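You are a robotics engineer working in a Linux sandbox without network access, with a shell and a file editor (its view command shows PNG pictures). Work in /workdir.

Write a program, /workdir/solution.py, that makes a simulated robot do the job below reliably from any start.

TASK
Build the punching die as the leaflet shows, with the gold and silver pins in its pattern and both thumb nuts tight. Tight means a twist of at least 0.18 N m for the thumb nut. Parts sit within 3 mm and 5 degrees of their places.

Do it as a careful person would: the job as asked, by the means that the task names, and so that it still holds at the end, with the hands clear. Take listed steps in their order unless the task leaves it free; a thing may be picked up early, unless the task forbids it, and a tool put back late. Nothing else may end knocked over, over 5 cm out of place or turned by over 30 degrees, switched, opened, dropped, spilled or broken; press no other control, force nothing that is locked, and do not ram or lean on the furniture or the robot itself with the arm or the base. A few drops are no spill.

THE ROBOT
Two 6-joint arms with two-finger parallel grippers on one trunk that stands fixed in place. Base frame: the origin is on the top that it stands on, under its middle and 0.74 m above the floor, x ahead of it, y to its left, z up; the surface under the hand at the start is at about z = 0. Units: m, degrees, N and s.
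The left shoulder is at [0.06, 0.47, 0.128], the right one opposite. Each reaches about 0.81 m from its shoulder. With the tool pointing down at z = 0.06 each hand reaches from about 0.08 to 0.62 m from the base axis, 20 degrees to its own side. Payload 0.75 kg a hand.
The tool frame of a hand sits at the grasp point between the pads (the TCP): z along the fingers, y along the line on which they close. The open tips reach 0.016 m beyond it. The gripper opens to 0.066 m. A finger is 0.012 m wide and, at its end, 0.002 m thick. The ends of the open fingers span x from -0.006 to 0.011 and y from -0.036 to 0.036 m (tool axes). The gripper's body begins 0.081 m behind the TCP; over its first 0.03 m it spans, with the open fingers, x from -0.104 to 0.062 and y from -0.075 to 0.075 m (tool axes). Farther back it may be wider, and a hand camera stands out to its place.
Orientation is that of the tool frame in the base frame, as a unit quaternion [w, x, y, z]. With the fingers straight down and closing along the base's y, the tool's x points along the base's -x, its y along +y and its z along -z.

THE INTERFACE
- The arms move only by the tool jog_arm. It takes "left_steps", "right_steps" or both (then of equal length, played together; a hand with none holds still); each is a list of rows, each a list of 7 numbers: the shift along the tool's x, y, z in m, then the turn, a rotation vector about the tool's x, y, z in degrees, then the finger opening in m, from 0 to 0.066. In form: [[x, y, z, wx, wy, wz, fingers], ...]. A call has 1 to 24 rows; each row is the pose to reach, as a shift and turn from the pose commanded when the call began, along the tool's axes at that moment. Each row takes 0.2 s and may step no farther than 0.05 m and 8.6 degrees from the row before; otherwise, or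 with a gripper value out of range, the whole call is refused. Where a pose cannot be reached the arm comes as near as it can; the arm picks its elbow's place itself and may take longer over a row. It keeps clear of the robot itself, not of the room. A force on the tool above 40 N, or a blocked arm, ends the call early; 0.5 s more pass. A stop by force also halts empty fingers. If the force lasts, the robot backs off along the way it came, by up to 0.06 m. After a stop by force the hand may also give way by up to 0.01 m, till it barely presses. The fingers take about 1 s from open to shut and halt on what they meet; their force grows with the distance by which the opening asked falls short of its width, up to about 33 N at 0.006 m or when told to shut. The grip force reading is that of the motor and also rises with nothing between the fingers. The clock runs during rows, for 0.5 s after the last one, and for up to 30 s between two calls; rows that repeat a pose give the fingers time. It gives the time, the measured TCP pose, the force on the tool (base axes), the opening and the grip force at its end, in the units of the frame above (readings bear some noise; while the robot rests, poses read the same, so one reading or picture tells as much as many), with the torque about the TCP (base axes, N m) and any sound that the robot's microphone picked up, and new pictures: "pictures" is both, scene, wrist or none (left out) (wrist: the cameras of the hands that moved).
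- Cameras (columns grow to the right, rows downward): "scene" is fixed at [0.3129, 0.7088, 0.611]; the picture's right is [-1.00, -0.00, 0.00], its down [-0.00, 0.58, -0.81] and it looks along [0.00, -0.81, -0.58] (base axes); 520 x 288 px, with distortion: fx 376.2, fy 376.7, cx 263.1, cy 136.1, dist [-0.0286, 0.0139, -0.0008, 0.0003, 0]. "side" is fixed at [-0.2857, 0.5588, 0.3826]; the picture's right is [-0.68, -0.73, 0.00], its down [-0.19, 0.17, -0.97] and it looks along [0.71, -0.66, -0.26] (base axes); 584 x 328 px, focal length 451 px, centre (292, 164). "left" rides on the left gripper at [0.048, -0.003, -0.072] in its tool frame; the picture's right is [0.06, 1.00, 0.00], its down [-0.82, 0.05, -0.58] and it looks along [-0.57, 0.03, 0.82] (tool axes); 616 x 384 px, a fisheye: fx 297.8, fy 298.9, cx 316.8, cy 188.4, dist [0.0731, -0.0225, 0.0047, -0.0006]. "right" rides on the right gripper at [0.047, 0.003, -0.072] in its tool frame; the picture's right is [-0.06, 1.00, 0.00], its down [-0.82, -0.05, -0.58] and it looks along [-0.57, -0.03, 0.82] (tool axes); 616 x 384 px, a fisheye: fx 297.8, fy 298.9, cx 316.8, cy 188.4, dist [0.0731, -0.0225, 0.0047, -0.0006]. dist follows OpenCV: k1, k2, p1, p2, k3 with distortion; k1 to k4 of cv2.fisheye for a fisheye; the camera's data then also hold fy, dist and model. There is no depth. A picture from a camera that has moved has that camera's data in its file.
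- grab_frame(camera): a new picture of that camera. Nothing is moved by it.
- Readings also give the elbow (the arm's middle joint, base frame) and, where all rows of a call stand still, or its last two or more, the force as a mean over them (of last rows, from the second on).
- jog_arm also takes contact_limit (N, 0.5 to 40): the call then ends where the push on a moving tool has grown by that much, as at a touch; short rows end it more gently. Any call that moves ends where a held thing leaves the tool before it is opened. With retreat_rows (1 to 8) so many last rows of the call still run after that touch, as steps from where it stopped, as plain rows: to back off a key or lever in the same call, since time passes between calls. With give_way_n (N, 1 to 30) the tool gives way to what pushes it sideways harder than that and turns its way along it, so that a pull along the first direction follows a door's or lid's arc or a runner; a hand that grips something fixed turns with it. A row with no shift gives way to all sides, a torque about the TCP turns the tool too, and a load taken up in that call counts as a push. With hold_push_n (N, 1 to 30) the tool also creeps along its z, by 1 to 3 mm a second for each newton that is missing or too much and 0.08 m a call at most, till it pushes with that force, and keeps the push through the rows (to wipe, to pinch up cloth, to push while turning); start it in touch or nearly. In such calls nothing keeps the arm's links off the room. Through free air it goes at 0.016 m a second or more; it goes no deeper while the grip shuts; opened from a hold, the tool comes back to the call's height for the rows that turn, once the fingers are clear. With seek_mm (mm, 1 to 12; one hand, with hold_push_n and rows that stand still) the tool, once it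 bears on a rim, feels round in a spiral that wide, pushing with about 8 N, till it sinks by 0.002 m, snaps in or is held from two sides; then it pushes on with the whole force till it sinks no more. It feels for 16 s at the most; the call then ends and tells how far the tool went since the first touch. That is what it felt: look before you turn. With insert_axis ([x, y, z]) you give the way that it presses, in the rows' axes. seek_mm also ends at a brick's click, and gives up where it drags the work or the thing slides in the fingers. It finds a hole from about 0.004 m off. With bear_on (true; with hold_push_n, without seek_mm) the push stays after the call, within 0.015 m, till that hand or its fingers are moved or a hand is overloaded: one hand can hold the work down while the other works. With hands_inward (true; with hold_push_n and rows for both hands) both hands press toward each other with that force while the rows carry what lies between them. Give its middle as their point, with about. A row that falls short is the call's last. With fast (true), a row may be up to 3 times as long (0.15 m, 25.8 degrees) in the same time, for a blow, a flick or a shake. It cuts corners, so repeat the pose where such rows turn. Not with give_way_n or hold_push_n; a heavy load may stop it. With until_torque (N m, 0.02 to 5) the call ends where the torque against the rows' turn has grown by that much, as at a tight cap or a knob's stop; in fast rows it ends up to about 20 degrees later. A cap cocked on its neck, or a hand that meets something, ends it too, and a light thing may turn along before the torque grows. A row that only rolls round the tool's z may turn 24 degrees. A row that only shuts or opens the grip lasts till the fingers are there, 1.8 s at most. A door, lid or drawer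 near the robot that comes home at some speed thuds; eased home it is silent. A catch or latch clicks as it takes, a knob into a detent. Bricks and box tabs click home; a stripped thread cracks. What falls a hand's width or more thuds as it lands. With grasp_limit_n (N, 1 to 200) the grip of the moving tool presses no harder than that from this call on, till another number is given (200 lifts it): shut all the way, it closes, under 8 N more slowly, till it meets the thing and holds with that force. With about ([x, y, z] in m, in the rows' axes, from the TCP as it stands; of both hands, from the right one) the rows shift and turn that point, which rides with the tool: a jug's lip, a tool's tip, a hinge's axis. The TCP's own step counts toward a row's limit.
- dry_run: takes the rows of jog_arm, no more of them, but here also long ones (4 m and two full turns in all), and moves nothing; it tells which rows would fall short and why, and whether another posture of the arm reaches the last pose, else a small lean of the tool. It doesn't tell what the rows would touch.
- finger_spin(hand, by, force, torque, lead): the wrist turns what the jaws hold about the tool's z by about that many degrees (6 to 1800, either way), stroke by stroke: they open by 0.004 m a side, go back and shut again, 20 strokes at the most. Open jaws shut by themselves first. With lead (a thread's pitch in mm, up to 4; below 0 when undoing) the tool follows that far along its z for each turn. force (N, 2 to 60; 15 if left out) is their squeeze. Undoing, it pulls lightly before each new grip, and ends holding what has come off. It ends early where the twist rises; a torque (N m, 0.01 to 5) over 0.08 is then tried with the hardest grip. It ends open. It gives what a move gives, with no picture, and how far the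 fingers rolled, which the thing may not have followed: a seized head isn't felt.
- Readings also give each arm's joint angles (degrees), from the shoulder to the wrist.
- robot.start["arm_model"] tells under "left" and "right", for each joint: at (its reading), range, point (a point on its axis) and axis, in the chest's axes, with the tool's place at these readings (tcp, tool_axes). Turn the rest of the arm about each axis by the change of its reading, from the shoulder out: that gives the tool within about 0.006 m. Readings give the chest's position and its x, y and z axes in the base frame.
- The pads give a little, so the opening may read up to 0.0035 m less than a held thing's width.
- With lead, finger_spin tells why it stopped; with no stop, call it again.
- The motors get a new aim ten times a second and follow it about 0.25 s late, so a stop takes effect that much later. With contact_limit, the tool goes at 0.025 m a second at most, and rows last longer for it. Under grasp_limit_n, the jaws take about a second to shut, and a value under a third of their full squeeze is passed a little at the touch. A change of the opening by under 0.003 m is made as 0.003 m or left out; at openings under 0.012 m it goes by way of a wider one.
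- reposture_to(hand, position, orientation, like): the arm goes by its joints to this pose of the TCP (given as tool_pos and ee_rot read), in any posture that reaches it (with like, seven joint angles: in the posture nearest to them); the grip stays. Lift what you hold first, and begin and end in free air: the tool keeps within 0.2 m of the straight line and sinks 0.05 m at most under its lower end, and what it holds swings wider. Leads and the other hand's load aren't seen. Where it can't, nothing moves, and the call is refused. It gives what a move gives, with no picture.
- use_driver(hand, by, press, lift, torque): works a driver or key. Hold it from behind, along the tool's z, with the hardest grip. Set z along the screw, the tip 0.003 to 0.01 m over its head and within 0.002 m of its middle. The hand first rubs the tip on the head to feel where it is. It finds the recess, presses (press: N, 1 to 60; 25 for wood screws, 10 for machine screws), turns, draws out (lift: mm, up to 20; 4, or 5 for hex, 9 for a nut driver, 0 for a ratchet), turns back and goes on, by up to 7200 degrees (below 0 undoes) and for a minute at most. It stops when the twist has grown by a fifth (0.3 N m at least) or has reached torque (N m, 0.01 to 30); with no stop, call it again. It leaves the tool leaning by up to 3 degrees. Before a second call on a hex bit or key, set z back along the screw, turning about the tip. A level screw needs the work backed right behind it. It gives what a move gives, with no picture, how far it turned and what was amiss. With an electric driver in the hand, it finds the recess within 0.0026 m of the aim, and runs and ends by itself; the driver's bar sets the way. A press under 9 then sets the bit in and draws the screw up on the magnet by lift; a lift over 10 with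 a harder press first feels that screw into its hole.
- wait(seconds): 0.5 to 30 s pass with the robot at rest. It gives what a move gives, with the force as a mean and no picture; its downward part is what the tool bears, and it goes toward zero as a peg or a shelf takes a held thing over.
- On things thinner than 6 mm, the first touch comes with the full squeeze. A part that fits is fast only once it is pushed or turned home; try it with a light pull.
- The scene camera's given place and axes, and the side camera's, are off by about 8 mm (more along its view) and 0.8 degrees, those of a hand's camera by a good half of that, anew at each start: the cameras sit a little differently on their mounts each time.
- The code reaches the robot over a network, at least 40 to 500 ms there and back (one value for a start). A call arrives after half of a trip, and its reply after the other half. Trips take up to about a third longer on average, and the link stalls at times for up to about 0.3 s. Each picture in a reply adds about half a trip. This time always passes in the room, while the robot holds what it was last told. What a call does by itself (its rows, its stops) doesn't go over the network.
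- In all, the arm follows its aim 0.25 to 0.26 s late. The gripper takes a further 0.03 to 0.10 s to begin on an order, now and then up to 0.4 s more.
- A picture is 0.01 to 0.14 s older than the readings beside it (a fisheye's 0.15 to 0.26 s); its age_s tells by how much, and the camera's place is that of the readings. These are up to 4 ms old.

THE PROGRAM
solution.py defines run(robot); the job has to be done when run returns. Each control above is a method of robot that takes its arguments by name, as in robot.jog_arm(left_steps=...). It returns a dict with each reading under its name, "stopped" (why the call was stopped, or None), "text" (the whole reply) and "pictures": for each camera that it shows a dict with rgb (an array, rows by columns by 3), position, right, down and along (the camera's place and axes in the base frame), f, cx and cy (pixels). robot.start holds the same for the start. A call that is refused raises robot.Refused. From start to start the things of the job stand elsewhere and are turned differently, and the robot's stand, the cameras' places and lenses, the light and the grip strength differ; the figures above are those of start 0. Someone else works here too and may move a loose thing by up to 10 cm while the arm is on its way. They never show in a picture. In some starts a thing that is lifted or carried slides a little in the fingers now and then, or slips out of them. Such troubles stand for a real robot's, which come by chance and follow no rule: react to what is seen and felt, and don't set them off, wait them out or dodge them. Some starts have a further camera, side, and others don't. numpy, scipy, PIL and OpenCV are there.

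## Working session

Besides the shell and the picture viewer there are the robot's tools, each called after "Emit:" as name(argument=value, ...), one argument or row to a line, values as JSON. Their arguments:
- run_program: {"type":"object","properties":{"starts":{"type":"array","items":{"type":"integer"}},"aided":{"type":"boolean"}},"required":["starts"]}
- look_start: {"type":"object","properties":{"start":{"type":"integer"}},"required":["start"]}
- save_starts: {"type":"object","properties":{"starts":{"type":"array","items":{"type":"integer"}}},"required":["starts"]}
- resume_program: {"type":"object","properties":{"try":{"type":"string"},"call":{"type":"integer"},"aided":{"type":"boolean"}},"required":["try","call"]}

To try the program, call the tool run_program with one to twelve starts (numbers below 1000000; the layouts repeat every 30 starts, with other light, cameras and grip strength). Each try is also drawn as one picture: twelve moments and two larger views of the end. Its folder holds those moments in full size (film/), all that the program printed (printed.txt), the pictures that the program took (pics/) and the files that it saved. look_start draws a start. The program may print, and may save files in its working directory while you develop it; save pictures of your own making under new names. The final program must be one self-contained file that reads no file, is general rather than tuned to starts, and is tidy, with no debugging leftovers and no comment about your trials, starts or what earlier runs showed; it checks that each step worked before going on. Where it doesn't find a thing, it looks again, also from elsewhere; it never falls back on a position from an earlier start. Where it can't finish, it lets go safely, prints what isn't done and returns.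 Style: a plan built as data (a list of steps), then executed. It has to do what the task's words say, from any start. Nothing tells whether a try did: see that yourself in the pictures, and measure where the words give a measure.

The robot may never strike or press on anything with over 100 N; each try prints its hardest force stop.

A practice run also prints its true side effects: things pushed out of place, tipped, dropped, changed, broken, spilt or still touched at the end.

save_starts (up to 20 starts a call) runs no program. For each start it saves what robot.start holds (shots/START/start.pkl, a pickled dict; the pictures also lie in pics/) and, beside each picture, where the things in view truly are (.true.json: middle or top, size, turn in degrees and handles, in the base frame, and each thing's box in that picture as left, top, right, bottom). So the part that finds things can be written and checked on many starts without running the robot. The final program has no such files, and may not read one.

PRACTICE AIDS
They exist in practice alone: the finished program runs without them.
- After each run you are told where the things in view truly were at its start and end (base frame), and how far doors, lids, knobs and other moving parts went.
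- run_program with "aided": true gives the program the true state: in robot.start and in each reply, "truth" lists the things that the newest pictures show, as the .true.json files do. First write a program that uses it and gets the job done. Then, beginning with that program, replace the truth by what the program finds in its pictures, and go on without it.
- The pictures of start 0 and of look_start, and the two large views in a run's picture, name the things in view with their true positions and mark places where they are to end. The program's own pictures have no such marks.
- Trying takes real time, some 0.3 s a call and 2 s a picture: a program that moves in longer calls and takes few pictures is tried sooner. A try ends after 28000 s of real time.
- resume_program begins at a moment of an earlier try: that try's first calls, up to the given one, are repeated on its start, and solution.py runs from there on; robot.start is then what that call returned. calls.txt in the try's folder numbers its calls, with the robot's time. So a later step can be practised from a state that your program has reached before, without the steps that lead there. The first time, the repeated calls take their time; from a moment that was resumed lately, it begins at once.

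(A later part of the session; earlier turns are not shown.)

```bash
cd /workdir && cat src/f_job.py
```

```text
# ---------------------------------------------------------------- seeing

SEEN = 0.45                    # share of a thing's outline that has to lie on edges
OVER_ALL = POST_TOP + 22       # what travels keeps above this height
PADS = shift(3, 0, 12)         # where the pads bear, in the tool frame

# Standard deviations of twists.
ON_TABLE = np.array([1, 1, 0.02, 0.005, 0.005, 1])
FALLEN = np.array([0, 0, 7, 2, 3, 0])
SEATED = np.array([0.3, 0.3, 0.1, 0.4, 0.4, 0])
SLID = np.array([3, 0.2, 4, 1, 4, 0.5])

# Places of the hand (x, y, z, yaw) from which the left or the right camera overlooks the table.
LOOKOUTS = {'left': ((265, 150, 290, 0), (215, 230, 260, 0), (350, 170, 260, 0), (170, 130, 270, 0)),
            'right': ((265, -150, 290, 0), (330, -365, 290, 90), (380, -170, 250, 0), (170, -130, 270, 0))}


class Bench:
    """The arms, the things on the table, and the ways to look at them."""

    def __init__(self, robot):
        self.world = world = World()
        self.arms = {name: Arm(robot, world, name) for name in ('left', 'right')}
        self.one = {kind: Thing(world, kind) for kind in (DIE, TRAY, RACK, *BARS)}
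        self.die, self.tray, self.rack = self.one[DIE], self.one[TRAY], self.one[RACK]
        riders = [Thing(world, kind, self.tray, offset) for kind, offset in ON_TRAY]
        riders += [Thing(world, GOLD_PIN, self.rack, shift(x, 0, RACK_FLOOR - 2)) for x in RACK_HOLES]
        for thing in riders:
            world.loosen(thing, SEATED + (0, 0, 2 * (thing.kind in PINS), 0, 0, 0))
        self.missed = None

    def riders(self, base):
        return [thing for thing in self.world.things if thing.rides_on(base) and thing is not base]

    def room(self, points, but):
        """Distance from points to the nearest thing, other than those left out."""
        return min(thing.kind.shape.distance(carry(inverse(thing.pose()), points))
                   for thing in self.world.things if thing.known and thing not in but)

    def match(self, view, things, need=SEEN):
        """Fit things to a view; the map keeps the result only if the first of them is there."""
        saved = self.world.save()
        snap(self, view, things)  #D
        shares = self.world.fit(view, things)
        overlay(self, view, things, shares, saved)  #D
        if shares[0] < need:
            self.world.restore(saved)
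            return {}
        return dict(zip(things, shares))

    def wake(self, hand):
        """Find out how the camera sits on the hand, from the fingers in its picture."""
        arm = self.arms[hand]
        arm.get_in_step()
        view = arm.view()
        fingers = Thing(self.world, Kind('fingers', finger_shape(arm.opening), (0, 0, 0), ''), arm.hand)
        seen = self.match(view, [fingers])
        self.world.things.remove(fingers)
        if not seen:
            raise Trouble(f'the {hand} camera does not show its fingers')

    def make_way(self, arm):
        for other in self.arms.values():
            if other is not arm and other.hand.pose()[1, 3] * other.side < 350:
                other.travel(flat(240, 400 * other.side, 200, 0) @ DOWN, 200)

    def guesses(self, view, thing):
        """Where a thing may be. Something round has to stand free, on the table or on a flat thing."""
        kind = thing.kind
        if not kind.round:
            return patches(view, kind, RAIL_TOP * (kind in BARS) / (1 + thing.fallen))
        found = [pair for z in (0, TRAY.height, DIE.height) for pair in circles(view, kind, z, thing.pose()[:2, 3])]
        axis = np.linspace((0, 0, 1), (0, 0, kind.height), 12)
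        return [T for _, T in sorted(found, key=lambda pair: -pair[0]) if self.room(carry(T, axis), [thing]) > 0
                and (T[2, 3] == 0 or self.room(carry(T, [(0, 0, -1)]), [thing]) < 0)][:4]

    def spot(self, view, thing):
        """Look for a thing anywhere in a view. One view says little about tilts, so doubt is kept."""
        before, was_known, best, last = self.world.save(), thing.known, (0.6, None), thing.pose()
        group, heading = [thing, *self.riders(thing)], yaw_of(last) if thing.known else 90
        doubt = ON_TABLE * (60, 60, 1, 1, 1, 20) + FALLEN * (thing.fallen and not thing.kind.round)
        for guess in self.guesses(view, thing):
            ways = sorted((guess, guess @ turn(z=180)), key=lambda T: -np.cos((yaw_of(T) - heading) * DEG))
            for T in ways[:1 + (thing is self.tray and not was_known)]:
                self.world.put(thing, None, T, doubt)
                self.world.anchor(view, thing, 4)
                rough = self.world.doubt.copy()
                snap(self, view, group)  #D
                shares = self.world.fit(view, group)
                overlay(self, view, group, shares, before)  #D
                share = (shares[0] + np.median(shares)) / 2
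                share -= thing.kind.round * np.linalg.norm((thing.pose() - last)[:2, 3]) / FAR_OFF
                middle = carry(thing.pose(), [(0, 0, thing.kind.height / 2)])
                if share > best[0] and not (thing.fallen and self.room(middle, group) < 0):
                    self.world.doubt = rough
                    self.world.anchor(view, thing, 1.5)
                    best = share, self.world.save()
                self.world.restore(before)
            if best[0] > 0.8:
                break
        thing.known = was_known
        if best[1]:
            self.world.restore(best[1])
            for member in group:
                member.known = True
        return best[1] is not None

    def overlook(self, arm, thing):
        """A pose of the hand from which its camera has the whole length of a thing in view."""
        x, y = thing.pose()[:2, 3]
        bearing = np.arctan2(y - arm.joints.shoulder[1], x - arm.joints.shoulder[0]) / DEG
        yaw = bearing + (yaw_of(thing.pose()) - bearing) % 180 - 90
        return arm.raised(flat(x, y, 260, yaw) @ shift(-70 if thing.kind.round else -35) @ DOWN, 0)

    def search(self, arm, thing, first=0):
        """Look from one place after another until a thing has been seen from end to end."""
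        places = [flat(*place) @ DOWN for place in np.roll(LOOKOUTS[arm.name], -first, 0)]
        self.make_way(arm)
        arm.grip = OPEN
        for place in [None] * (thing.known or thing.fallen) + places:
            for closer in (False, True):
                arm.travel(self.overlook(arm, thing) if closer or place is None else place, OVER_ALL + 60)
                view = arm.view()
                if not self.spot(view, thing):
                    break
                ends = carry(thing.pose(), [(x * thing.kind.length / 2, 0, thing.kind.height) for x in (-1, 1)])
                if closer or view.shows(view.pixels(ends)).all():
                    return True
        return False

    def find(self, hand, kind, first=0):
        if not self.search(self.arms[hand], self.one[kind], first):
            raise Trouble(f'the {kind.name} is nowhere to be seen')

    def find_again(self, thing):
        """Search for a thing that has been moved or has fallen, with the free hands, the nearer one first."""
        arms = sorted(self.arms.values(), key=lambda arm: -arm.side * thing.pose()[1, 3])
        if not any(self.search(arm, thing) for arm in arms if not self.riders(arm.hand)):
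            raise Trouble(f'the {thing.kind.name} is nowhere to be seen')
        log('found again', thing.kind, untwist(thing.pose()))  #D

    def learn_arm(self, hand):
        """See the die from several sides: how it seems to move tells the errors of the joint readings."""
        arm = self.arms[hand]
        self.find(hand, DIE)
        for x, y, z, yaw in ((40, 35, 210, 0), (170, 0, 170, -70), (110, 30, 135, 10)):
            arm.travel(self.die.pose() @ flat(x * arm.side, y, z, yaw * arm.side - 90) @ DOWN, OVER_ALL)
            self.observe(arm, self.die, (0.1, 4))
            log('learn', arm.joints.offset, untwist(self.die.pose())[[0, 1, 5]])  #D

    def sort_pins(self):
        """Tell the gold pins in the rack from the silver ones: they are longer, so their heads stand higher."""
        pins = self.riders(self.rack)
        for along, ahead in ((-70, -40), (70, -40), (-30, 10), (30, 10), (-120, -60), (120, -60)):
            arm = self.arms['left' if along > 0 else 'right']
            x, y, _ = carry(self.rack.pose(), (along, 0, 0))
            self.make_way(arm)
            arm.travel(arm.raised(shift(x + ahead, y, 190) @ DOWN, 0), OVER_ALL)
            self.observe(arm, self.rack, (2, 8))
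            pins.sort(key=lambda pin: pin.offset[2, 3])
            log('heights', np.array([pin.offset[2, 3] for pin in self.riders(self.rack)]))  #D
            if along > 0 and pins[4].offset[2, 3] - pins[3].offset[2, 3] > 1.8:
                for number, pin in enumerate(pins):
                    pin.kind = SILVER_PIN if number < 4 else GOLD_PIN
                    self.world.put(pin, self.rack, self.rack.pose() @ shift(pin.offset[0, 3], 0, RACK_FLOOR), SEATED)
                return
        raise Trouble('the gold pins cannot be told from the silver ones')

    def observe(self, arm, thing, doubts=(2, 6)):
        """Measure a thing on the table, and all that rides on it, from where the hand is."""
        view = arm.view()
        for doubt in doubts:
            self.world.loosen(thing, ON_TABLE * (doubt, doubt, 1, 1, 1, doubt / 3))
            view.shares = self.match(view, [thing, *self.riders(thing)])
            if view.shares:
                return view
        self.missed = thing
        raise Trouble(f'the {thing.kind.name} is not where it was')

    def look_at(self, arm, part, doubts):
        """Measure a part that lies somewhere, along with what it lies on."""
        if self.observe(arm, part.base or part, doubts).shares[part] < 0.35:
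            if part.base is self.tray:
                self.missed = part
            raise Trouble(f'the {part.kind.name} is not where it was')

    def measure_held(self, arm, part, view, looseness):
        """Find out how a part lies between the pads; if it is not where it was, it may have slid."""
        before = carry(part.offset, part.kind.feet)  #D
        for sigmas, need in ((looseness, 0.7 if part.kind in BARS else SEEN), (SLID, SEEN)):
            self.world.loosen(part, sigmas, arm.hand.pose() @ PADS)
            if self.match(view, [part], need):
                log('  held', untwist(inverse(PADS) @ part.offset @ DOWN)[:3], carry(part.offset, part.kind.feet) - before, 'w', arm.opening)  #D
                return
        raise Trouble(f'the {part.kind.name} has slipped')


# ---------------------------------------------------------------- handling

# Where one try after another aims, along the tool's x and y, in units of the part's play.
FEELERS = np.array(((0, 0), (0, 0), (-1, 0), (1, 0), (0, -1), (0, 1), (-2, 0), (2, 0)))
TIGHT, TIGHT_ENOUGH, SNUG = 0.3, 0.25, 0.16    # N m as read, of which the wrist's friction is about 0.04
NUT_BEARS = 84.5                               # below this height a nut may meet the pressure bar


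class Hands(Bench):
    """Taking, carrying and fitting parts."""

    def choose(self, arm, options, opening, but, rise):
        """Of (cost, hand pose) pairs, the pose with the easiest reach and room for the gripper, or None."""
        least, best, points = np.inf, None, gripper_points(opening)
        for cost, T in options:
            angles = arm.angles_for(shift(z=rise) @ T)
            if angles is not None and arm.angles_for(T) is not None:
                cost += max(50 - angles[2], 0) + abs(angles[5]) / 30
                if cost < least and (room := self.room(carry(T, points), but)) > 0.5:
                    least, best = min((least, best), (cost + 3 * max(8 - room, 0), T), key=lambda pair: pair[0])
        if best is not None: log('choose', least, self.room(carry(best, points), but), arm.angles_for(best))  #D
        return best

    def grip_for(self, arm, part, may_lean=False):
        """The hand's pose for the best grip on a part, or None. A nut is taken on the axis of the last joint."""
        kind, options = part.kind, []
        for lean in (0, 10, 20) if kind in PINS else (0, 10, 18, 26) if may_lean and kind.round else (0,):
            tips = max(kind.tips, 0.6 + 5 * np.sin(lean * DEG) - part.pose()[2, 3] * (kind in BARS))
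            grip = shift(z=tips + 4) @ turn(y=-lean) @ DOWN @ inverse(PADS) @ shift(3 * (kind is NUT))
            options += [(lean / 2 + abs(along) / 4, part.pose() @ flat(along, 0, 0, yaw) @ grip)
                        for along in ((0,) if kind.round else (0, -20, 20, -40, 40, -60, 60)) for yaw in kind.headings]
        return self.choose(arm, options, kind.width + 12, (part, part.base), 40)

    def close_in(self, arm, part):
        """Bring the open fingers round a part."""
        kind, hold = part.kind, self.grip_for(arm, part)
        if hold is None and (hold := self.grip_for(arm, part, True)) is None:
            self.missed = None if part.base else part
            raise Trouble(f'the {arm.name} hand cannot get at the {kind.name}')
        log('pick', kind.name)  #D
        grip, height = inverse(part.pose()) @ hold, kind.height - kind.tips + 4
        above = shift(z=height + 20) @ hold
        self.make_way(arm)
        arm.grip = OPEN if self.room(carry(above, gripper_points(OPEN)), [part]) > 6 else kind.width + 12
        arm.travel(above, OVER_ALL + 16)
        self.look_at(arm, part, (2, 6))
        arm.grip = kind.width + 12
        arm.slide(arm.hover(part.pose() @ grip, height))
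        self.look_at(arm, part, (0.2, 2))
        arm.aim(part.pose() @ grip, carry(PADS, kind.feet / 5), 0.8, height, 6)
        arm.dip((arm.hand.pose() - part.pose() @ grip)[2, 3], push=2)
        self.look_at(arm, part, (0.2, 2))
        log('closed in', untwist(inverse(grip) @ inverse(part.pose()) @ arm.hand.pose()))  #D

    def shut_on(self, arm, part):
        arm.set_grip(0)
        log('grip', arm.opening)  #D
        if not part.kind.fits(arm.opening):
            raise Trouble(f'the fingers missed the {part.kind.name}')

    def pick(self, arm, part):
        """Take a part, which the fingers draw to their middle, and lift it."""
        self.close_in(arm, part)
        self.shut_on(arm, part)
        hand = arm.hand.pose()
        lies = inverse(hand) @ part.pose()
        pinched = (inverse(lies) @ PADS)[:3, 3] * (not part.kind.round, 0, 1)
        centred = hand @ shift(y=-carry(lies, pinched)[1]) @ lies
        part.fallen, part.home = False, (part.base, part.pose())
        doubts = (0.7, 0.4, 0.5, 1, 1, 1) if part.kind.round else (2.5, 0.4, 1.2, 1, 1, 1)
        self.world.put(part, arm.hand, centred, doubts, hand @ PADS)
        arm.slide(shift(z=40) @ hand, free=False)
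        if part.kind not in PINS:
            self.measure_held(arm, part, arm.view(), (0.3, 0.1, 0.3, 0.2, 0.5, 0.2))

    def travel_with(self, arm, part, goal):
        """Carry a part over everything to where the hand is at the goal."""
        arm.travel(goal, OVER_ALL + (goal - goal @ part.offset)[2, 3] - min(part.kind.tips, 0))

    def let_go(self, arm, width):
        arm.set_grip(width + 10)
        arm.slide(shift(z=max(30, OVER_ALL - arm.hand.pose()[2, 3])) @ arm.hand.pose(), free=False)

    def set_down(self, arm, part):
        """Put a part on a free spot of the table that both hands can reach."""
        kind, line = part.kind, np.linspace(*part.kind.feet[[0, -1]], 9) + (0, 0, 5)
        spots = [flat(x, y, 0, 90) for x in range(210, 400, 10) for y in range(-90, 100, 15)]
        spots = [T for T in spots
                 if all(a.angles_for(shift(*T[:2, 3], 90) @ DOWN) is not None for a in self.arms.values())]
        spot = max(spots, key=lambda T: min(self.room(carry(T, line), [part]), 45) - abs(T[1, 3]) / 20 - T[0, 3] / 50)
        options = [(0, spot @ turn(z=yaw) @ inverse(part.offset)) for yaw in kind.headings]
        hold = self.choose(arm, options, kind.width + 10, [part], 50)
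        if hold is None:
            raise Trouble(f'there is no room to put the {kind.name} down')
        self.make_way(arm)
        self.travel_with(arm, part, arm.hover(hold, 8 - min(kind.tips, 0)))
        self.measure_held(arm, part, arm.view(), (1, 0.2, 1, 0.5, 1.5, 0))
        arm.dip(part.pose()[2, 3] + 1.5, push=1)
        log('down', untwist(part.pose()))  #D
        self.world.put(part, None, flat(*part.pose()[:2, 3], 0, yaw_of(part.pose())), ON_TABLE)
        self.let_go(arm, kind.width)

    def fetch(self, arm, part):
        """Get a part into the hand. One that lies awkwardly is first moved to a free spot, by either hand."""
        other, = (other for other in self.arms.values() if other is not arm)
        if not part.known:
            self.find_again(part)
        if part.base not in (arm.hand, other.hand):
            takers = ((arm, False), (other, False), (arm, True), (other, True))
            self.pick(next((a for a, lean in takers if self.grip_for(a, part, lean) is not None), arm), part)
        holder = arm if part.base is arm.hand else other
        if holder is other or (part.kind in RINGS and lean_of(DOWN @ part.offset) > 6):
            self.set_down(holder, part)
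            self.pick(arm, part)

    def foot_height(self, part, onto):
        return carry(inverse(onto.pose()) @ part.pose(), part.kind.feet)[:, 2].max()

    def thread(self, arm, part, onto, x, mouth, seat):
        """Start a held part on its post or in its hole. Gives the hand's pose for each height of the part."""
        kind = part.kind
        options = [(0, onto.pose() @ flat(x, 0, seat, yaw) @ inverse(part.offset)) for yaw in kind.headings]
        hold = self.choose(arm, options, kind.width + 10, (part, onto), mouth - seat + 25)
        if hold is None:
            raise Trouble(f'the {arm.name} hand cannot get at the place of the {kind.name}')
        heading = yaw_of(inverse(onto.pose()) @ hold @ part.offset)
        log('thread', kind.name)  #D

        def goal(z, y=0):
            return onto.pose() @ flat(x, y, z, heading) @ inverse(part.offset)

        self.make_way(arm)
        for attempt, nudge in enumerate(FEELERS * kind.play):
            aside = arm.raised(goal(mouth + 20, 65), 0)
            if attempt:
                arm.travel(aside, aside[2, 3])
            else:
                self.travel_with(arm, part, aside)
            self.measure_held(arm, part, self.observe(arm, self.die), (0.6, 0.2, 0.6, 0.5, 1.5, 0.3))
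            arm.travel(arm.hover(goal(mouth), 4), goal(mouth + 16)[2, 3])
            if kind.round:
                self.observe(arm, self.die, (0.1, 2))
            arm.aim(goal(mouth) @ shift(*nudge), carry(part.offset, kind.feet), 0.3 if kind in PINS else 0.45, 3.5, 16)
            left = arm.dip(self.foot_height(part, onto) - mouth + 7, slack=3, push=1)
            if attempt and left > 4:
                arm.shake_down(3)
            if kind is NUT:
                arm.roll_to(SWING)
            self.measure_held(arm, part, arm.view(), (0.3, 0.1, 0.3, 0.2, 0.2 if kind in PINS else 1.5, 0.2))
            log('dipped', attempt, carry(inverse(onto.pose() @ flat(x, 0, mouth, heading)) @ part.pose(), kind.feet) - kind.feet)  #D
            if self.foot_height(part, onto) < mouth - (0.8 if kind is NUT else 3):
                return goal
            if kind is NUT:
                arm.roll_to(-SWING)
        raise Trouble(f'the {kind.name} does not go in')

    def work_down(self, arm, bar, goal, level):
        """Shake a bar down past a level; where an end catches, ease it back and try a little aside."""
        for nudge in FEELERS:
            arm.slide(arm.hover(goal(level), 4.5), 6, free=False)
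            arm.aim(goal(level) @ shift(*nudge), carry(bar.offset, bar.kind.feet), 0.5, 3.5, 2)
            arm.shake_down(self.foot_height(bar, self.die) - level + 5)
            self.measure_held(arm, bar, arm.view(), (0.3, 0.1, 0.3, 0.2, 2, 0.2))
            log('worked', level, nudge, carry(inverse(self.die.pose()) @ bar.pose(), bar.kind.feet)[:, 1:])  #D
            if self.foot_height(bar, self.die) < level - 1.5:
                return
        raise Trouble(f'the {bar.kind.name} jams on the posts')

    def lower(self, arm, part, goal, seat):
        """Bring a part that has been started down to its seat; a nut stays where its thread has caught."""
        if part.kind in BARS:
            for level in sorted({POST_STEP, seat + 6}, reverse=True):
                self.work_down(arm, part, goal, level)
        elif part.kind is not NUT:
            arm.slide(arm.hover(goal(seat), 3), 6, free=False)
            left = arm.dip((arm.hand.pose() - goal(seat))[2, 3] + 0.5, push=3)
            log('seated', left)  #D
            if left > 6:
                arm.shake_down(left)

    def sits(self, arm, part, place, at_hand):
        """Whether a part shows at its place on the die, from where the hand is or else from other sides."""
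        for yaw in [None] * at_hand + [-90, -90 - 60 * arm.side]:
            if yaw is not None:
                look = self.die.pose() @ flat(place[0, 3], 0, OVER_ALL + 15, yaw) @ shift(-15) @ DOWN
                arm.grip = OPEN
                arm.travel(arm.raised(look, 0), OVER_ALL)
            self.world.put(part, self.die, self.die.pose() @ place, (0.3, 0.3, 2, 0.1, 0.1, 0.05))
            share = self.observe(arm, self.die).shares[part]
            log('mounted', share, untwist(inverse(place) @ part.offset))  #D
            if share > SEEN and (part.offset - place)[2, 3] < (3.5 if part.kind in PINS else 2):
                self.world.put(part, self.die, self.die.pose() @ place, (0.3, 0.3, 0.1, 0.05, 0.05, 0.1))
                return True
        self.lose(part)
        return False

    def lose(self, part):
        """A part that fell right over its peg or hole is looked for there first; any other has to be searched for."""
        base, home = part.home
        if base and np.linalg.norm((part.pose() - home)[:2, 3]) < 12:
            self.world.put(part, base, home, SEATED + ON_TABLE * 3)
        else:
            self.world.put(part, None, flat(*part.pose()[:2, 3], 0, yaw_of(part.pose())), ON_TABLE)
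            part.known, part.fallen = False, True

    def stroke(self, arm, nut, wanted):
        """Roll a gripped nut on, in shorter steps as it comes to bear, till it takes a torque or the fingers slip."""
        peak, end, opening = 0, SWING, arm.opening
        twists = []  #D
        while arm.told[5] < end - 1 and peak < wanted:
            step = 3 if nut.torques else 6 if peak > SNUG else 20 if nut.offset[2, 3] < NUT_BEARS else 100
            step = min(step, end - arm.told[5])
            felt = arm.roll_to(arm.told[5] + step)
            twists.append(felt)  #D
            if abs(arm.opening - opening) > 1.5 or felt < peak - 0.1 and peak > SNUG:
                break
            peak = max(peak, felt)
            nut.nudge(np.array([0, 0, -step / 360 * PITCH, 0, 0, 0]))
            if peak > 0.2 or nut.torques:
                end = min(end, arm.told[5] + 70)
        log('stroke', np.array(twists), 'w', opening, arm.opening)  #D
        if peak > SNUG and nut.offset[2, 3] < NUT_BEARS:
            nut.torques += (peak,)
        return peak


class Job(Hands):
    """The steps of the plan, and what is done after a mishap."""

    part = None

    def mount(self, kind, hand, onto, x, mouth, seat):
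        """Fetch a part, start it at the height of the mouth, lower it to its seat and see that it sits."""
        arm, onto = self.arms[hand], self.one[onto]
        place = shift(x, 0, seat + (0 if onto is self.die else onto.offset[2, 3]))
        self.part = part = self.part or min(
            (thing for thing in self.world.things if thing.kind is kind and not thing.rides_on(self.die)),
            key=lambda thing: np.linalg.norm(thing.pose()[:3, 3] - arm.joints.shoulder))
        over_place = np.linalg.norm((self.die.pose() @ place - part.pose())[:2, 3]) < 8
        if over_place and not part.rides_on(arm.hand) and self.sits(arm, part, place, False):
            return
        self.fetch(arm, part)
        if onto is not self.die:
            self.world.loosen(onto, (0.2, 0.2, 0, 0, 0, 0.08))
        self.lower(arm, part, self.thread(arm, part, onto, x, mouth, seat), seat)
        self.world.put(part, self.die, self.die.pose() @ place, SEATED)
        self.let_go(arm, kind.width)
        if not self.sits(arm, part, place, True):
            raise Trouble(f'the {kind.name} does not sit in its place')

    def screw(self, hand, wanted, down_to=0):
        """Turn the nut on that hand's post, stroke by stroke, until it takes a torque or is down to a height.

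        A nut that runs freely is held on the axis of the last joint, one that bears in the middle of the pads.
        """
        arm = self.arms[hand]
        nut, = (part for part in self.riders(self.die) if part.kind is NUT and part.offset[0, 3] * arm.side > 0)
        self.world.loosen(nut, (0, 0, 1, 0, 0, 0))
        self.close_in(arm, nut)
        for _ in range(16):
            arm.set_grip(NUT.width + 12)
            arm.roll_to(-SWING)
            idle = arm.robot.last[hand + '_moment'][2]  #D
            self.world.loosen(nut, (0, 0, 0.3, 0, 0, 0))
            self.look_at(arm, nut, (0.3, 2))
            log('nut at', hand, nut.offset[2, 3], 'idle', idle, 'die', untwist(self.die.pose())[[0, 1, 5]])  #D
            if nut.offset[2, 3] < down_to:
                return self.let_go(arm, NUT.width)
            hold = nut.pose() @ shift(z=NUT.tips + FINGER_TIP[2]) @ DOWN
            hold = hold @ turn(z=yaw_of(inverse(hold) @ arm.hand.pose())) @ shift(-PADS[0, 3] * bool(nut.torques))
            arm.aim(hold, [(0, 0, PADS[2, 3])], 0.5, 0, 4)
            if (high := (arm.hand.pose() - hold)[2, 3]) > 1:
                arm.dip(high + 0.5, push=1)
            log('  on nut', untwist(inverse(hold) @ arm.hand.pose()))  #D
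            self.shut_on(arm, nut)
            peak = self.stroke(arm, nut, wanted)
            if nut.torques and (peak >= wanted or sum(torque >= TIGHT_ENOUGH for torque in nut.torques) > 2):
                return self.let_go(arm, NUT.width)
        raise Trouble(f'the {hand} thumb nut does not get tight')

    def stand_clear(self):
        self.make_way(None)

    def take_stock(self):
        """Find out what the hands still hold, and lift them clear."""
        for arm in self.arms.values():
            arm.set_grip(arm.grip)
            for part in self.riders(arm.hand):
                if not part.kind.fits(arm.opening):
                    self.lose(part)
            if arm.grip == 0 and not self.riders(arm.hand):
                arm.set_grip(arm.opening + 10)
            arm.travel(arm.raised(arm.hand.pose(), OVER_ALL + 50), 0)

    def carry_out(self, step, mishaps):
        """Do one step of the plan, trying it again after a mishap. Gives what went wrong in the end, if anything."""
        self.part, mishap = None, None
        for _ in range(6):
            try:
                if mishap:
                    self.take_stock()
                    missed, self.missed = self.missed, None
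                    if missed:
                        self.find_again(missed)
                getattr(self, step[0])(*step[1:])
                return None
            except mishaps as error:
                mishap = error
                log('TROUBLE', error); print('trouble', step[:3], self.arms['left'].robot.count, str(error)[:90])  #D
        return mishap

    def give_up(self, mishaps):
        """Put down what the hands hold and take them out of the way."""
        try:
            self.take_stock()
            for arm in self.arms.values():
                for part in self.riders(arm.hand):
                    self.set_down(arm, part)
            self.stand_clear()
        except mishaps as error:
            print(f'The hands could not be cleared: {error}.')


# ---------------------------------------------------------------- the plan

def on_posts(kind, seat):
    return [('mount', kind, hand, DIE, x, POST_TOP, seat) for hand, x in POSTS.items()]


def over_posts(kind, seat):
    return 'mount', kind, 'right', DIE, 0, POST_TOP, seat


def in_holes(kind, holes):
    return [('mount', kind, 'left' if hole <= 4 else 'right', PIN_CARRIER, PIN_HOLES[hole - 1], 8, 18 - kind.height)
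            for hole in holes]


PLAN = [
    ('wake', 'left'),
    ('wake', 'right'),
    ('learn_arm', 'right'),
    *(('find', 'right', bar, 1) for bar in BARS),
    ('find', 'right', RACK, 2),
    ('learn_arm', 'left'),
    ('find', 'left', TRAY, 1),
    ('sort_pins',),
    *on_posts(SPACER, 18),
    over_posts(GUIDE_BAR, 23),
    *on_posts(BUFFER, 37),
    over_posts(PIN_CARRIER, 57),
    *in_holes(GOLD_PIN, (1, 3, 8, 6)),
    *in_holes(SILVER_PIN, (7, 5, 2, 4)),
    over_posts(PRESSURE_BAR, 75),
    *on_posts(NUT, 89),
    ('screw', 'right', TIGHT, NUT_BEARS),
    ('screw', 'left', TIGHT),
    ('screw', 'right', TIGHT),
    ('screw', 'left', TIGHT_ENOUGH),
    ('stand_clear',),
]


def describe(step):
    return ' '.join(getattr(word, 'name', word) for word in step[:3] if isinstance(word, (str, Kind)))


def run(robot):
    job, mishaps = Job(robot), (Trouble, robot.Refused, np.linalg.LinAlgError)
    for number, step in enumerate(PLAN):
        mishap = job.carry_out(step, mishaps)
        if mishap:
            print(f'Stopped because {mishap}. Not done: {"; ".join(map(describe, PLAN[number:-1]))}.')
            job.give_up(mishaps)
            return
    print('The punching die is built and both thumb nuts are tight.')
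```

```bash
cd /workdir && cat src/e_arm.py src/d_kit.py
```

```text
# ---------------------------------------------------------------- the arms

CAMERA_MOUNTS = {'left': (47.4, -2.9, -71.9, -28.11, -26.41, 83.63),
                 'right': (47.6, 2.8, -71.9, -26.88, -28.55, 90.2)}
JOINT_SCATTER = np.array([0.08, 0.12, 0.18, 0.1, 0.16, 0.14])
SHOULDER, ROLL = np.eye(6)[[1, 5]]
SWING = 150                    # how far the last joint rolls either way
OPEN = 66
TRUNK = 100                    # no hand comes nearer than this to the robot's own axis


class Arm:
    """An arm with soft joints: each is told an angle that makes up for its sag and for its friction's drag."""

    def __init__(self, robot, world, name):
        self.robot, self.world, self.name = robot, world, name
        self.side = 1 if name == 'left' else -1
        self.joints = Joints(world, (60, 470 * self.side, 128))
        self.hand = Frame(world, self.joints, shift())
        self.camera = Frame(world, self.hand, twist(CAMERA_MOUNTS[name]))
        world.loosen(self.camera, (3, 3, 5, 0.4, 0.4, 0.4))
        self.sag = np.array([0, 1.28, 0.32, 0, 0, -0.05])
        self.drag = np.array([0.14, 1.18, 0.48, 0.18, 0.25, 0.2])
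        self.read(robot.start)
        strays = self.effect(self.hand.pose()[:3, 3]) / np.array([[6], [6], [3]])
        certainty = np.diag(np.array([1.5, 1.3, 1.3, 2.5, 2, 2]) ** -2) + strays.T @ strays
        world.doubt[self.joints.index, self.joints.index] = np.linalg.inv(certainty)
        self.told, self.grip = self.joints.angles.copy(), OPEN
        self.in_step, self.last_look = False, None

    def read(self, reply):
        """Take in a reply; the tool's pose refines the coarse joint readings."""
        axes = Rotation.from_quat(np.roll(reply[self.name + '_ee_rot'], -1)).as_matrix()
        tool = pose(np.array(reply[self.name + '_tool_pos']) * 1000, axes)
        angles = np.delete(reply[self.name + '_joint angles'], 2) * (-self.side, 1, 1, -self.side, 1, -self.side)
        T, twists = chain(self.joints.shoulder, angles)
        effect, miss = adjoint(inverse(T)) @ twists, untwist(inverse(T) @ tool)
        self.joints.angles = angles + np.linalg.solve(effect.T @ effect + 2 * np.eye(6), effect.T @ miss)
        self.opening = reply[self.name + '_grip_width'] * 1000
        if np.abs(miss).max() > 3: log('BAD READ', miss)  #D
        return reply

    def angles_for(self, T):
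        """Joint readings at which the hand truly is at T; None if it cannot get there."""
        angles = joint_angles(self.joints.shoulder, T @ inverse(self.hand.offset))
        if angles is not None and np.hypot(*T[:2, 3]) > TRUNK:
            angles -= self.joints.offset
            if ((angles > JOINT_RANGE[0]) & (angles < JOINT_RANGE[1])).all():
                return angles
        return None

    def reach(self, T):
        angles = self.angles_for(T)
        if angles is None:
            raise Trouble(f'a place is beyond the reach of the {self.name} arm')
        return angles

    def get_in_step(self):
        """Give an absolute order, so that later relative rows start from a known pose."""
        self.told = self.joints.angles - self.sag
        T = chain(self.joints.shoulder, self.told)[0]
        x, y, z, w = Rotation.from_matrix(T[:3, :3]).as_quat().tolist()
        self.read(self.robot.reposture_to(hand=self.name, position=(T[:3, 3] / 1000).tolist(),
                                          orientation=[w, x, y, z]))
        self.in_step = True

    def jog(self, moves, pictures='none'):
        """Send twists of the tool as the rows of one call."""
        rows = [[*(move[:3] / 1000).tolist(), *move[3:].tolist(), float(self.grip) / 1000] for move in moves]
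        reply = self.read(self.robot.jog_arm(**{self.name + '_steps': rows}, pictures=pictures))
        if reply['stopped'] or 'out of reach' in reply['text']:
            self.told, self.in_step = self.joints.angles.copy(), False
            raise Trouble(f'the {self.name} arm stopped early ({reply["stopped"] or "out of reach"})')
        return reply

    def play(self, orders):
        """Go through a list of joint orders."""
        rows, before = [], self.told
        for order in orders:
            move = untwist(inverse(chain(self.joints.shoulder, before)[0]) @ chain(self.joints.shoulder, order)[0])
            count = int(max(np.linalg.norm(move[:3]) / 45, np.linalg.norm(move[3:]) / 8)) + 1
            rows.extend(np.linspace(before, order, count + 1)[1:])
            before = order
        for first in range(0, len(rows), 24):
            batch, origin = rows[first:first + 24], inverse(chain(self.joints.shoulder, self.told)[0])
            before = self.joints.angles  #D
            self.jog([untwist(origin @ chain(self.joints.shoulder, row)[0]) for row in batch])
            reply = self.robot.last  #D
            self.told = batch[-1]
            MOVES.append(dict(hand=self.name, before=before, rows=batch, after=self.joints.angles, grip=self.grip, w=self.opening, call=self.robot.count, t=reply['time_s'], F=reply[self.name + '_ft_force'], held=[t.kind.name for t in self.world.things if t.base is self.hand]))  #D

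    def follow(self, path, free=True):
        """Run along a list of joint angles; in free air, learn sag and drag from where that ends."""
        at, way, orders = self.joints.angles, np.zeros(6), []
        for angles in path:
            moves = np.abs(angles - at) > 0.03
            way, at = np.where(moves, np.sign(angles - at), way), np.where(moves, angles, at)
            orders.append(at - self.sag + way * self.drag)
        self.play(orders + orders[-1:])
        MOVES[-1].update(way=way, goal=at, free=free, sag=self.sag, drag=self.drag)  #D
        if free and self.in_step:
            lesson = np.clip(at - self.joints.angles, -0.6, 0.6) * 0.15
            self.sag, self.drag = self.sag - lesson * np.abs(way), np.clip(self.drag + lesson * way, 0.05, 2)

    def straight(self, start, end, pace):
        """Joint angles along a straight line, about pace mm apart and closer toward its end."""
        move = untwist(inverse(start) @ end)
        count = int(max(np.linalg.norm(move[:3]) / pace, np.linalg.norm(move[3:]) / 6) * 1.3) + 1
        return [self.reach(between(start, end, part)) for part in eased(count)]

    def slide(self, goal, pace=10, free=True):
        self.follow(self.straight(self.hand.pose(), goal, pace), free)

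    def raised(self, T, level):
        """T lifted to a level, and drawn toward the middle of the arm's range as far as the reach demands."""
        T = shift(z=max(level - T[2, 3], 0)) @ T
        inward = np.append((280, 360 * self.side) - T[:2, 3], 0)
        for part in np.arange(0, 1, 0.01):
            angles = self.angles_for(shift(*inward * part) @ T)
            if angles is not None and angles[2] > JOINT_RANGE[0, 2] + 10:
                return shift(*inward * part) @ T
        raise Trouble(f'the {self.name} arm cannot get over the work')

    def travel(self, goal, level):
        """Up to a level, across by the joints, and down to the goal."""
        start = self.hand.pose()
        up, over = self.raised(start, level), self.raised(goal, level)
        path = self.straight(start, up, 20) if up[2, 3] > start[2, 3] + 2 else []
        a, b = self.angles_for(up), self.angles_for(over)
        count = int(max(np.linalg.norm((up - over)[:3, 3]) / 25, np.abs(b - a).max() / 7) * 1.3) + 1
        path += [a + (b - a) * part for part in eased(count)]
        if over[2, 3] > goal[2, 3]:
            path += self.straight(over, goal, 20)
        self.follow(path)
        if not self.in_step:
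            self.get_in_step()

    def effect(self, point):
        """How a point that rides with the hand moves per degree of each joint."""
        twists = self.joints.sway()
        return twists[:3] + np.cross(twists[3:].T, point).T * DEG

    def hover(self, goal, height):
        """The pose from which a dip by that height leads to the goal."""
        arm_length = np.linalg.norm((goal[:3, 3] - self.joints.shoulder)[:2])
        angles = self.reach(goal) + self.joints.offset - SHOULDER * height / arm_length / DEG
        return chain(self.joints.shoulder, angles)[0] @ self.hand.offset

    def aim(self, goal, points, within, height, tries):
        """Hover so that a dip takes points that ride with the hand to their places at the goal.

        The joints move in small jumps, so only those are moved that are worth their scatter.
        """
        places = carry(goal, points)
        weights = np.r_[np.tile((1, 1, 0.3), len(places)) / np.sqrt(len(places)), np.multiply((0.6, 0.6, 0.1), within)]
        for _ in range(tries):
            now = self.hand.pose()
            at, slant = carry(now, points), goal[:3, :3] @ untwist(inverse(now) @ goal)[3:]
            effect = np.vstack([*map(self.effect, at), self.joints.sway()[3:]])
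            miss = np.r_[(places - at).ravel(), slant]
            fall, above = -effect[2:-3:3].mean(0), -miss[2:-3:3].mean()
            miss -= effect[:, 1] * above / fall[1]
            effect -= np.outer(effect[:, 1], fall / fall[1])
            log('  aim', miss, above)  #D
            miss, effect = miss * weights, effect * weights[:, None]
            if np.linalg.norm(miss[:-3]) < within and np.linalg.norm(miss) < 1.5 * within and above > height - 2:
                return
            scatter, best = ((effect * JOINT_SCATTER) ** 2).sum(0) * 0.3, (np.inf, None)
            for used in np.indices((2, 1, 2, 2, 2, 2)).reshape(6, -1).T:
                step = np.linalg.solve((effect * used).T @ (effect * used) + 0.02 * np.eye(6), used * (miss @ effect))
                best = min(best, (((miss - effect @ step) ** 2).sum() + scatter @ used, step), key=lambda b: b[0])
            step = best[1]
            if not -1.5 < above - fall @ step - height < 3:
                step[1] = (above - fall @ step - height) / fall[1]
            log('     step', step)  #D
            self.follow([self.joints.angles + step])

    def dip(self, depth, slack=0.7, push=4):
        """Lower the hand by the shoulder alone: the other joints stay stuck, so it does not stray.

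        Gives what is left of the depth; a hand that is held up is told to go push mm farther.
        """
        start, fall = self.joints.angles, -self.effect(self.hand.pose()[:3, 3])[2]
        order = start - self.sag + SHOULDER * self.drag
        told = np.linspace(0, depth - 2, int(abs(depth) / 3) + 2)[1:]
        while True:
            self.play([order + SHOULDER * part / fall[1] for part in (*told, told[-1])])
            left = depth - (self.joints.angles - start) @ fall
            log('  dip', depth, 'told', told[-1], 'left', left)  #D
            if left < slack or told[-1] >= depth + push:
                return left
            told = [min(told[-1] + max(left, 1), depth + push)]

    def shake_down(self, depth):
        """Lower the hand slowly while it sways by a few mm, so that what it holds finds its way."""
        fall, rows = -self.effect(self.hand.pose()[:3, 3])[2], np.arange(1, 24)
        orders = self.joints.angles - self.sag + SHOULDER * self.drag + np.outer(rows / 23, SHOULDER * depth / fall[1])
        orders[:, 0] += 0.4 * np.sin(2 * np.pi * rows * 4 / 23)
        orders[:, 4] += 0.8 * np.sin(2 * np.pi * rows * 6 / 23)
        self.play([*orders, orders[-1]])

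        self.grip = opening
        self.play([self.joints.angles - self.sag] * 2)

    def roll_to(self, angle):
        """Turn the last joint alone; give the torque, in N m, with which it then bears clockwise."""
        way = angle - self.told[5]
        parts = np.linspace(0, way, int(abs(way) / 22) + 2)[1:]
        reply = self.jog(np.outer([*parts, way], ROLL))
        self.told = self.told + ROLL * way
        return -np.dot(reply[self.name + '_moment'], chain(self.joints.shoulder, self.joints.angles)[0][:3, 2])

    def view(self):
        """Take a picture. The hand's unexplained error is partly new wherever it has moved."""
        picture = self.jog([np.zeros(6)], 'wrist')['pictures'][self.name]
        now, keep = self.hand.pose(), 0
        if self.last_look is not None:
            move = untwist(inverse(self.last_look) @ now)
            keep = 0.98 * np.exp(-np.linalg.norm(move[:3]) / 400 - np.linalg.norm(move[3:]) / 150)
        self.hand.offset, self.last_look = twist(untwist(self.hand.offset) * keep), now
        self.world.fade(self.hand, keep)
        self.world.loosen(self.hand, np.sqrt(1 - keep ** 2) * np.array([1, 1, 1, 0.25, 0.25, 0.25]))
        view = View(picture, self.camera)
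        view.mask_fingers(self.opening)
        view.call = self.robot.count; view.opening = self.opening  #D
        return view


def eased(count):
    """Parts of a way, with a soft start and stop."""
    parts = np.arange(1, count + 1) / count
    return parts - np.sin(2 * np.pi * parts) / (4 * np.pi)


# ---------------------------------------------------------------- the kit

class Kind:
    """Shape, outer size and colour of a kind of thing.

    tips is how high over its underside the fingertips take it; its feet have to meet a post or a hole.
    """

    def __init__(self, name, shape, size, colour, tips=0):
        self.name, self.shape, self.colour, self.tips = name, shape, colour, tips
        self.length, self.width, self.height = size
        self.round = self.length == self.width
        self.play = 0.6 if self.width < 15 else 1 if self.round else 1.4
        self.headings = range(0, 360, 15 if self.round else 180)
        self.feet = np.array([(x, 0, 0) for x in ((0,) if self.round else POSTS.values())])

    def fits(self, opening):
        """Whether shut fingers that read this opening can be holding such a thing."""
        return abs(opening - self.width + 1) < 3


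POSTS = {'left': 121.9, 'right': -121.9}          # along the die, whose x points to the robot's left
POST_TOP, POST_STEP, PITCH = 92, 81, 1.25         # the threaded end is thinner than the post below the step
PIN_HOLES = (3.5 - np.arange(8)) * 25.4
RACK_HOLES = (3.5 - np.arange(8)) * 36


def ring_kind(name, radius, bore, height, chamfer, colour, tips, hub=0):
    shape = Shape(cylinders=[(0, 0, radius, hub, height, chamfer, chamfer)], rims=[(0, 0, bore, height - chamfer)])
    return Kind(name, shape, (2 * radius, 2 * radius, height), colour, tips)


def bar_kind(name, width, height, post_hole, pin_hole, colour, tips):
    holes = [(x, 0, post_hole, height) for x in POSTS.values()]
    holes += [(x, 0, pin_hole, height) for x in PIN_HOLES if pin_hole]
    shape = Shape([(273.8, width, 0, height)], **{'rims' if colour == 'black' else 'holes': holes})
    return Kind(name, shape, (273.8, width, height), colour, tips)


def pin_kind(name, length, colour):
    shape = Shape(cylinders=[(0, 0, 3, 0, length - 10, 0.6, 0), (0, 0, 6.4, length - 10, length, 0, 0.6)])
    return Kind(name, shape, (12.8, 12.8, length), colour, length - 8)


DIE = Kind('die', Shape([(283.8, 72, 0, 18)], [(x, 0, 4, 18, POST_TOP, 0, 1) for x in POSTS.values()],
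                        [(x, 0, 3.1, 18) for x in PIN_HOLES]), (284, 72, 18), 'grey')
TRAY = Kind('tray', Shape([(168, 108, 0, 10)]), (168, 108, 10), 'wood')
RACK = Kind('rack', Shape([(290, 48, 0, 6), (290, 32, 6, 30)]), (290, 48, 15), 'wood')
GUIDE_BAR = bar_kind('guide bar', 30, 14, 4.3, 3.3, 'light', -2)
PIN_CARRIER = bar_kind('pin carrier', 26, 8, 4.2, 3.1, 'black', -5)
PRESSURE_BAR = bar_kind('pressure bar', 24, 8, 4.5, 0, 'blue', -5)
SPACER = ring_kind('spacer', 12.55, 4.6, 5, 0.65, 'wood', 0.6)
BUFFER = ring_kind('buffer', 10.55, 4.55, 20, 1, 'red', 9)
NUT = ring_kind('thumb nut', 13.8, 4.2, 14, 0, 'black', 5, hub=4.3)
GOLD_PIN, SILVER_PIN = pin_kind('gold pin', 51, 'wood'), pin_kind('silver pin', 47, 'grey')
BARS, RINGS, PINS = (GUIDE_BAR, PIN_CARRIER, PRESSURE_BAR), (SPACER, BUFFER, NUT), (GOLD_PIN, SILVER_PIN)
RAIL_TOP, RACK_FLOOR = 12, 6
ON_TRAY = [(kind, shift(x, y, z)) for kind, x, z in ((SPACER, -60, 18), (BUFFER, 0, 10), (NUT, 60, 10))
           for y in (30, -30)]
```

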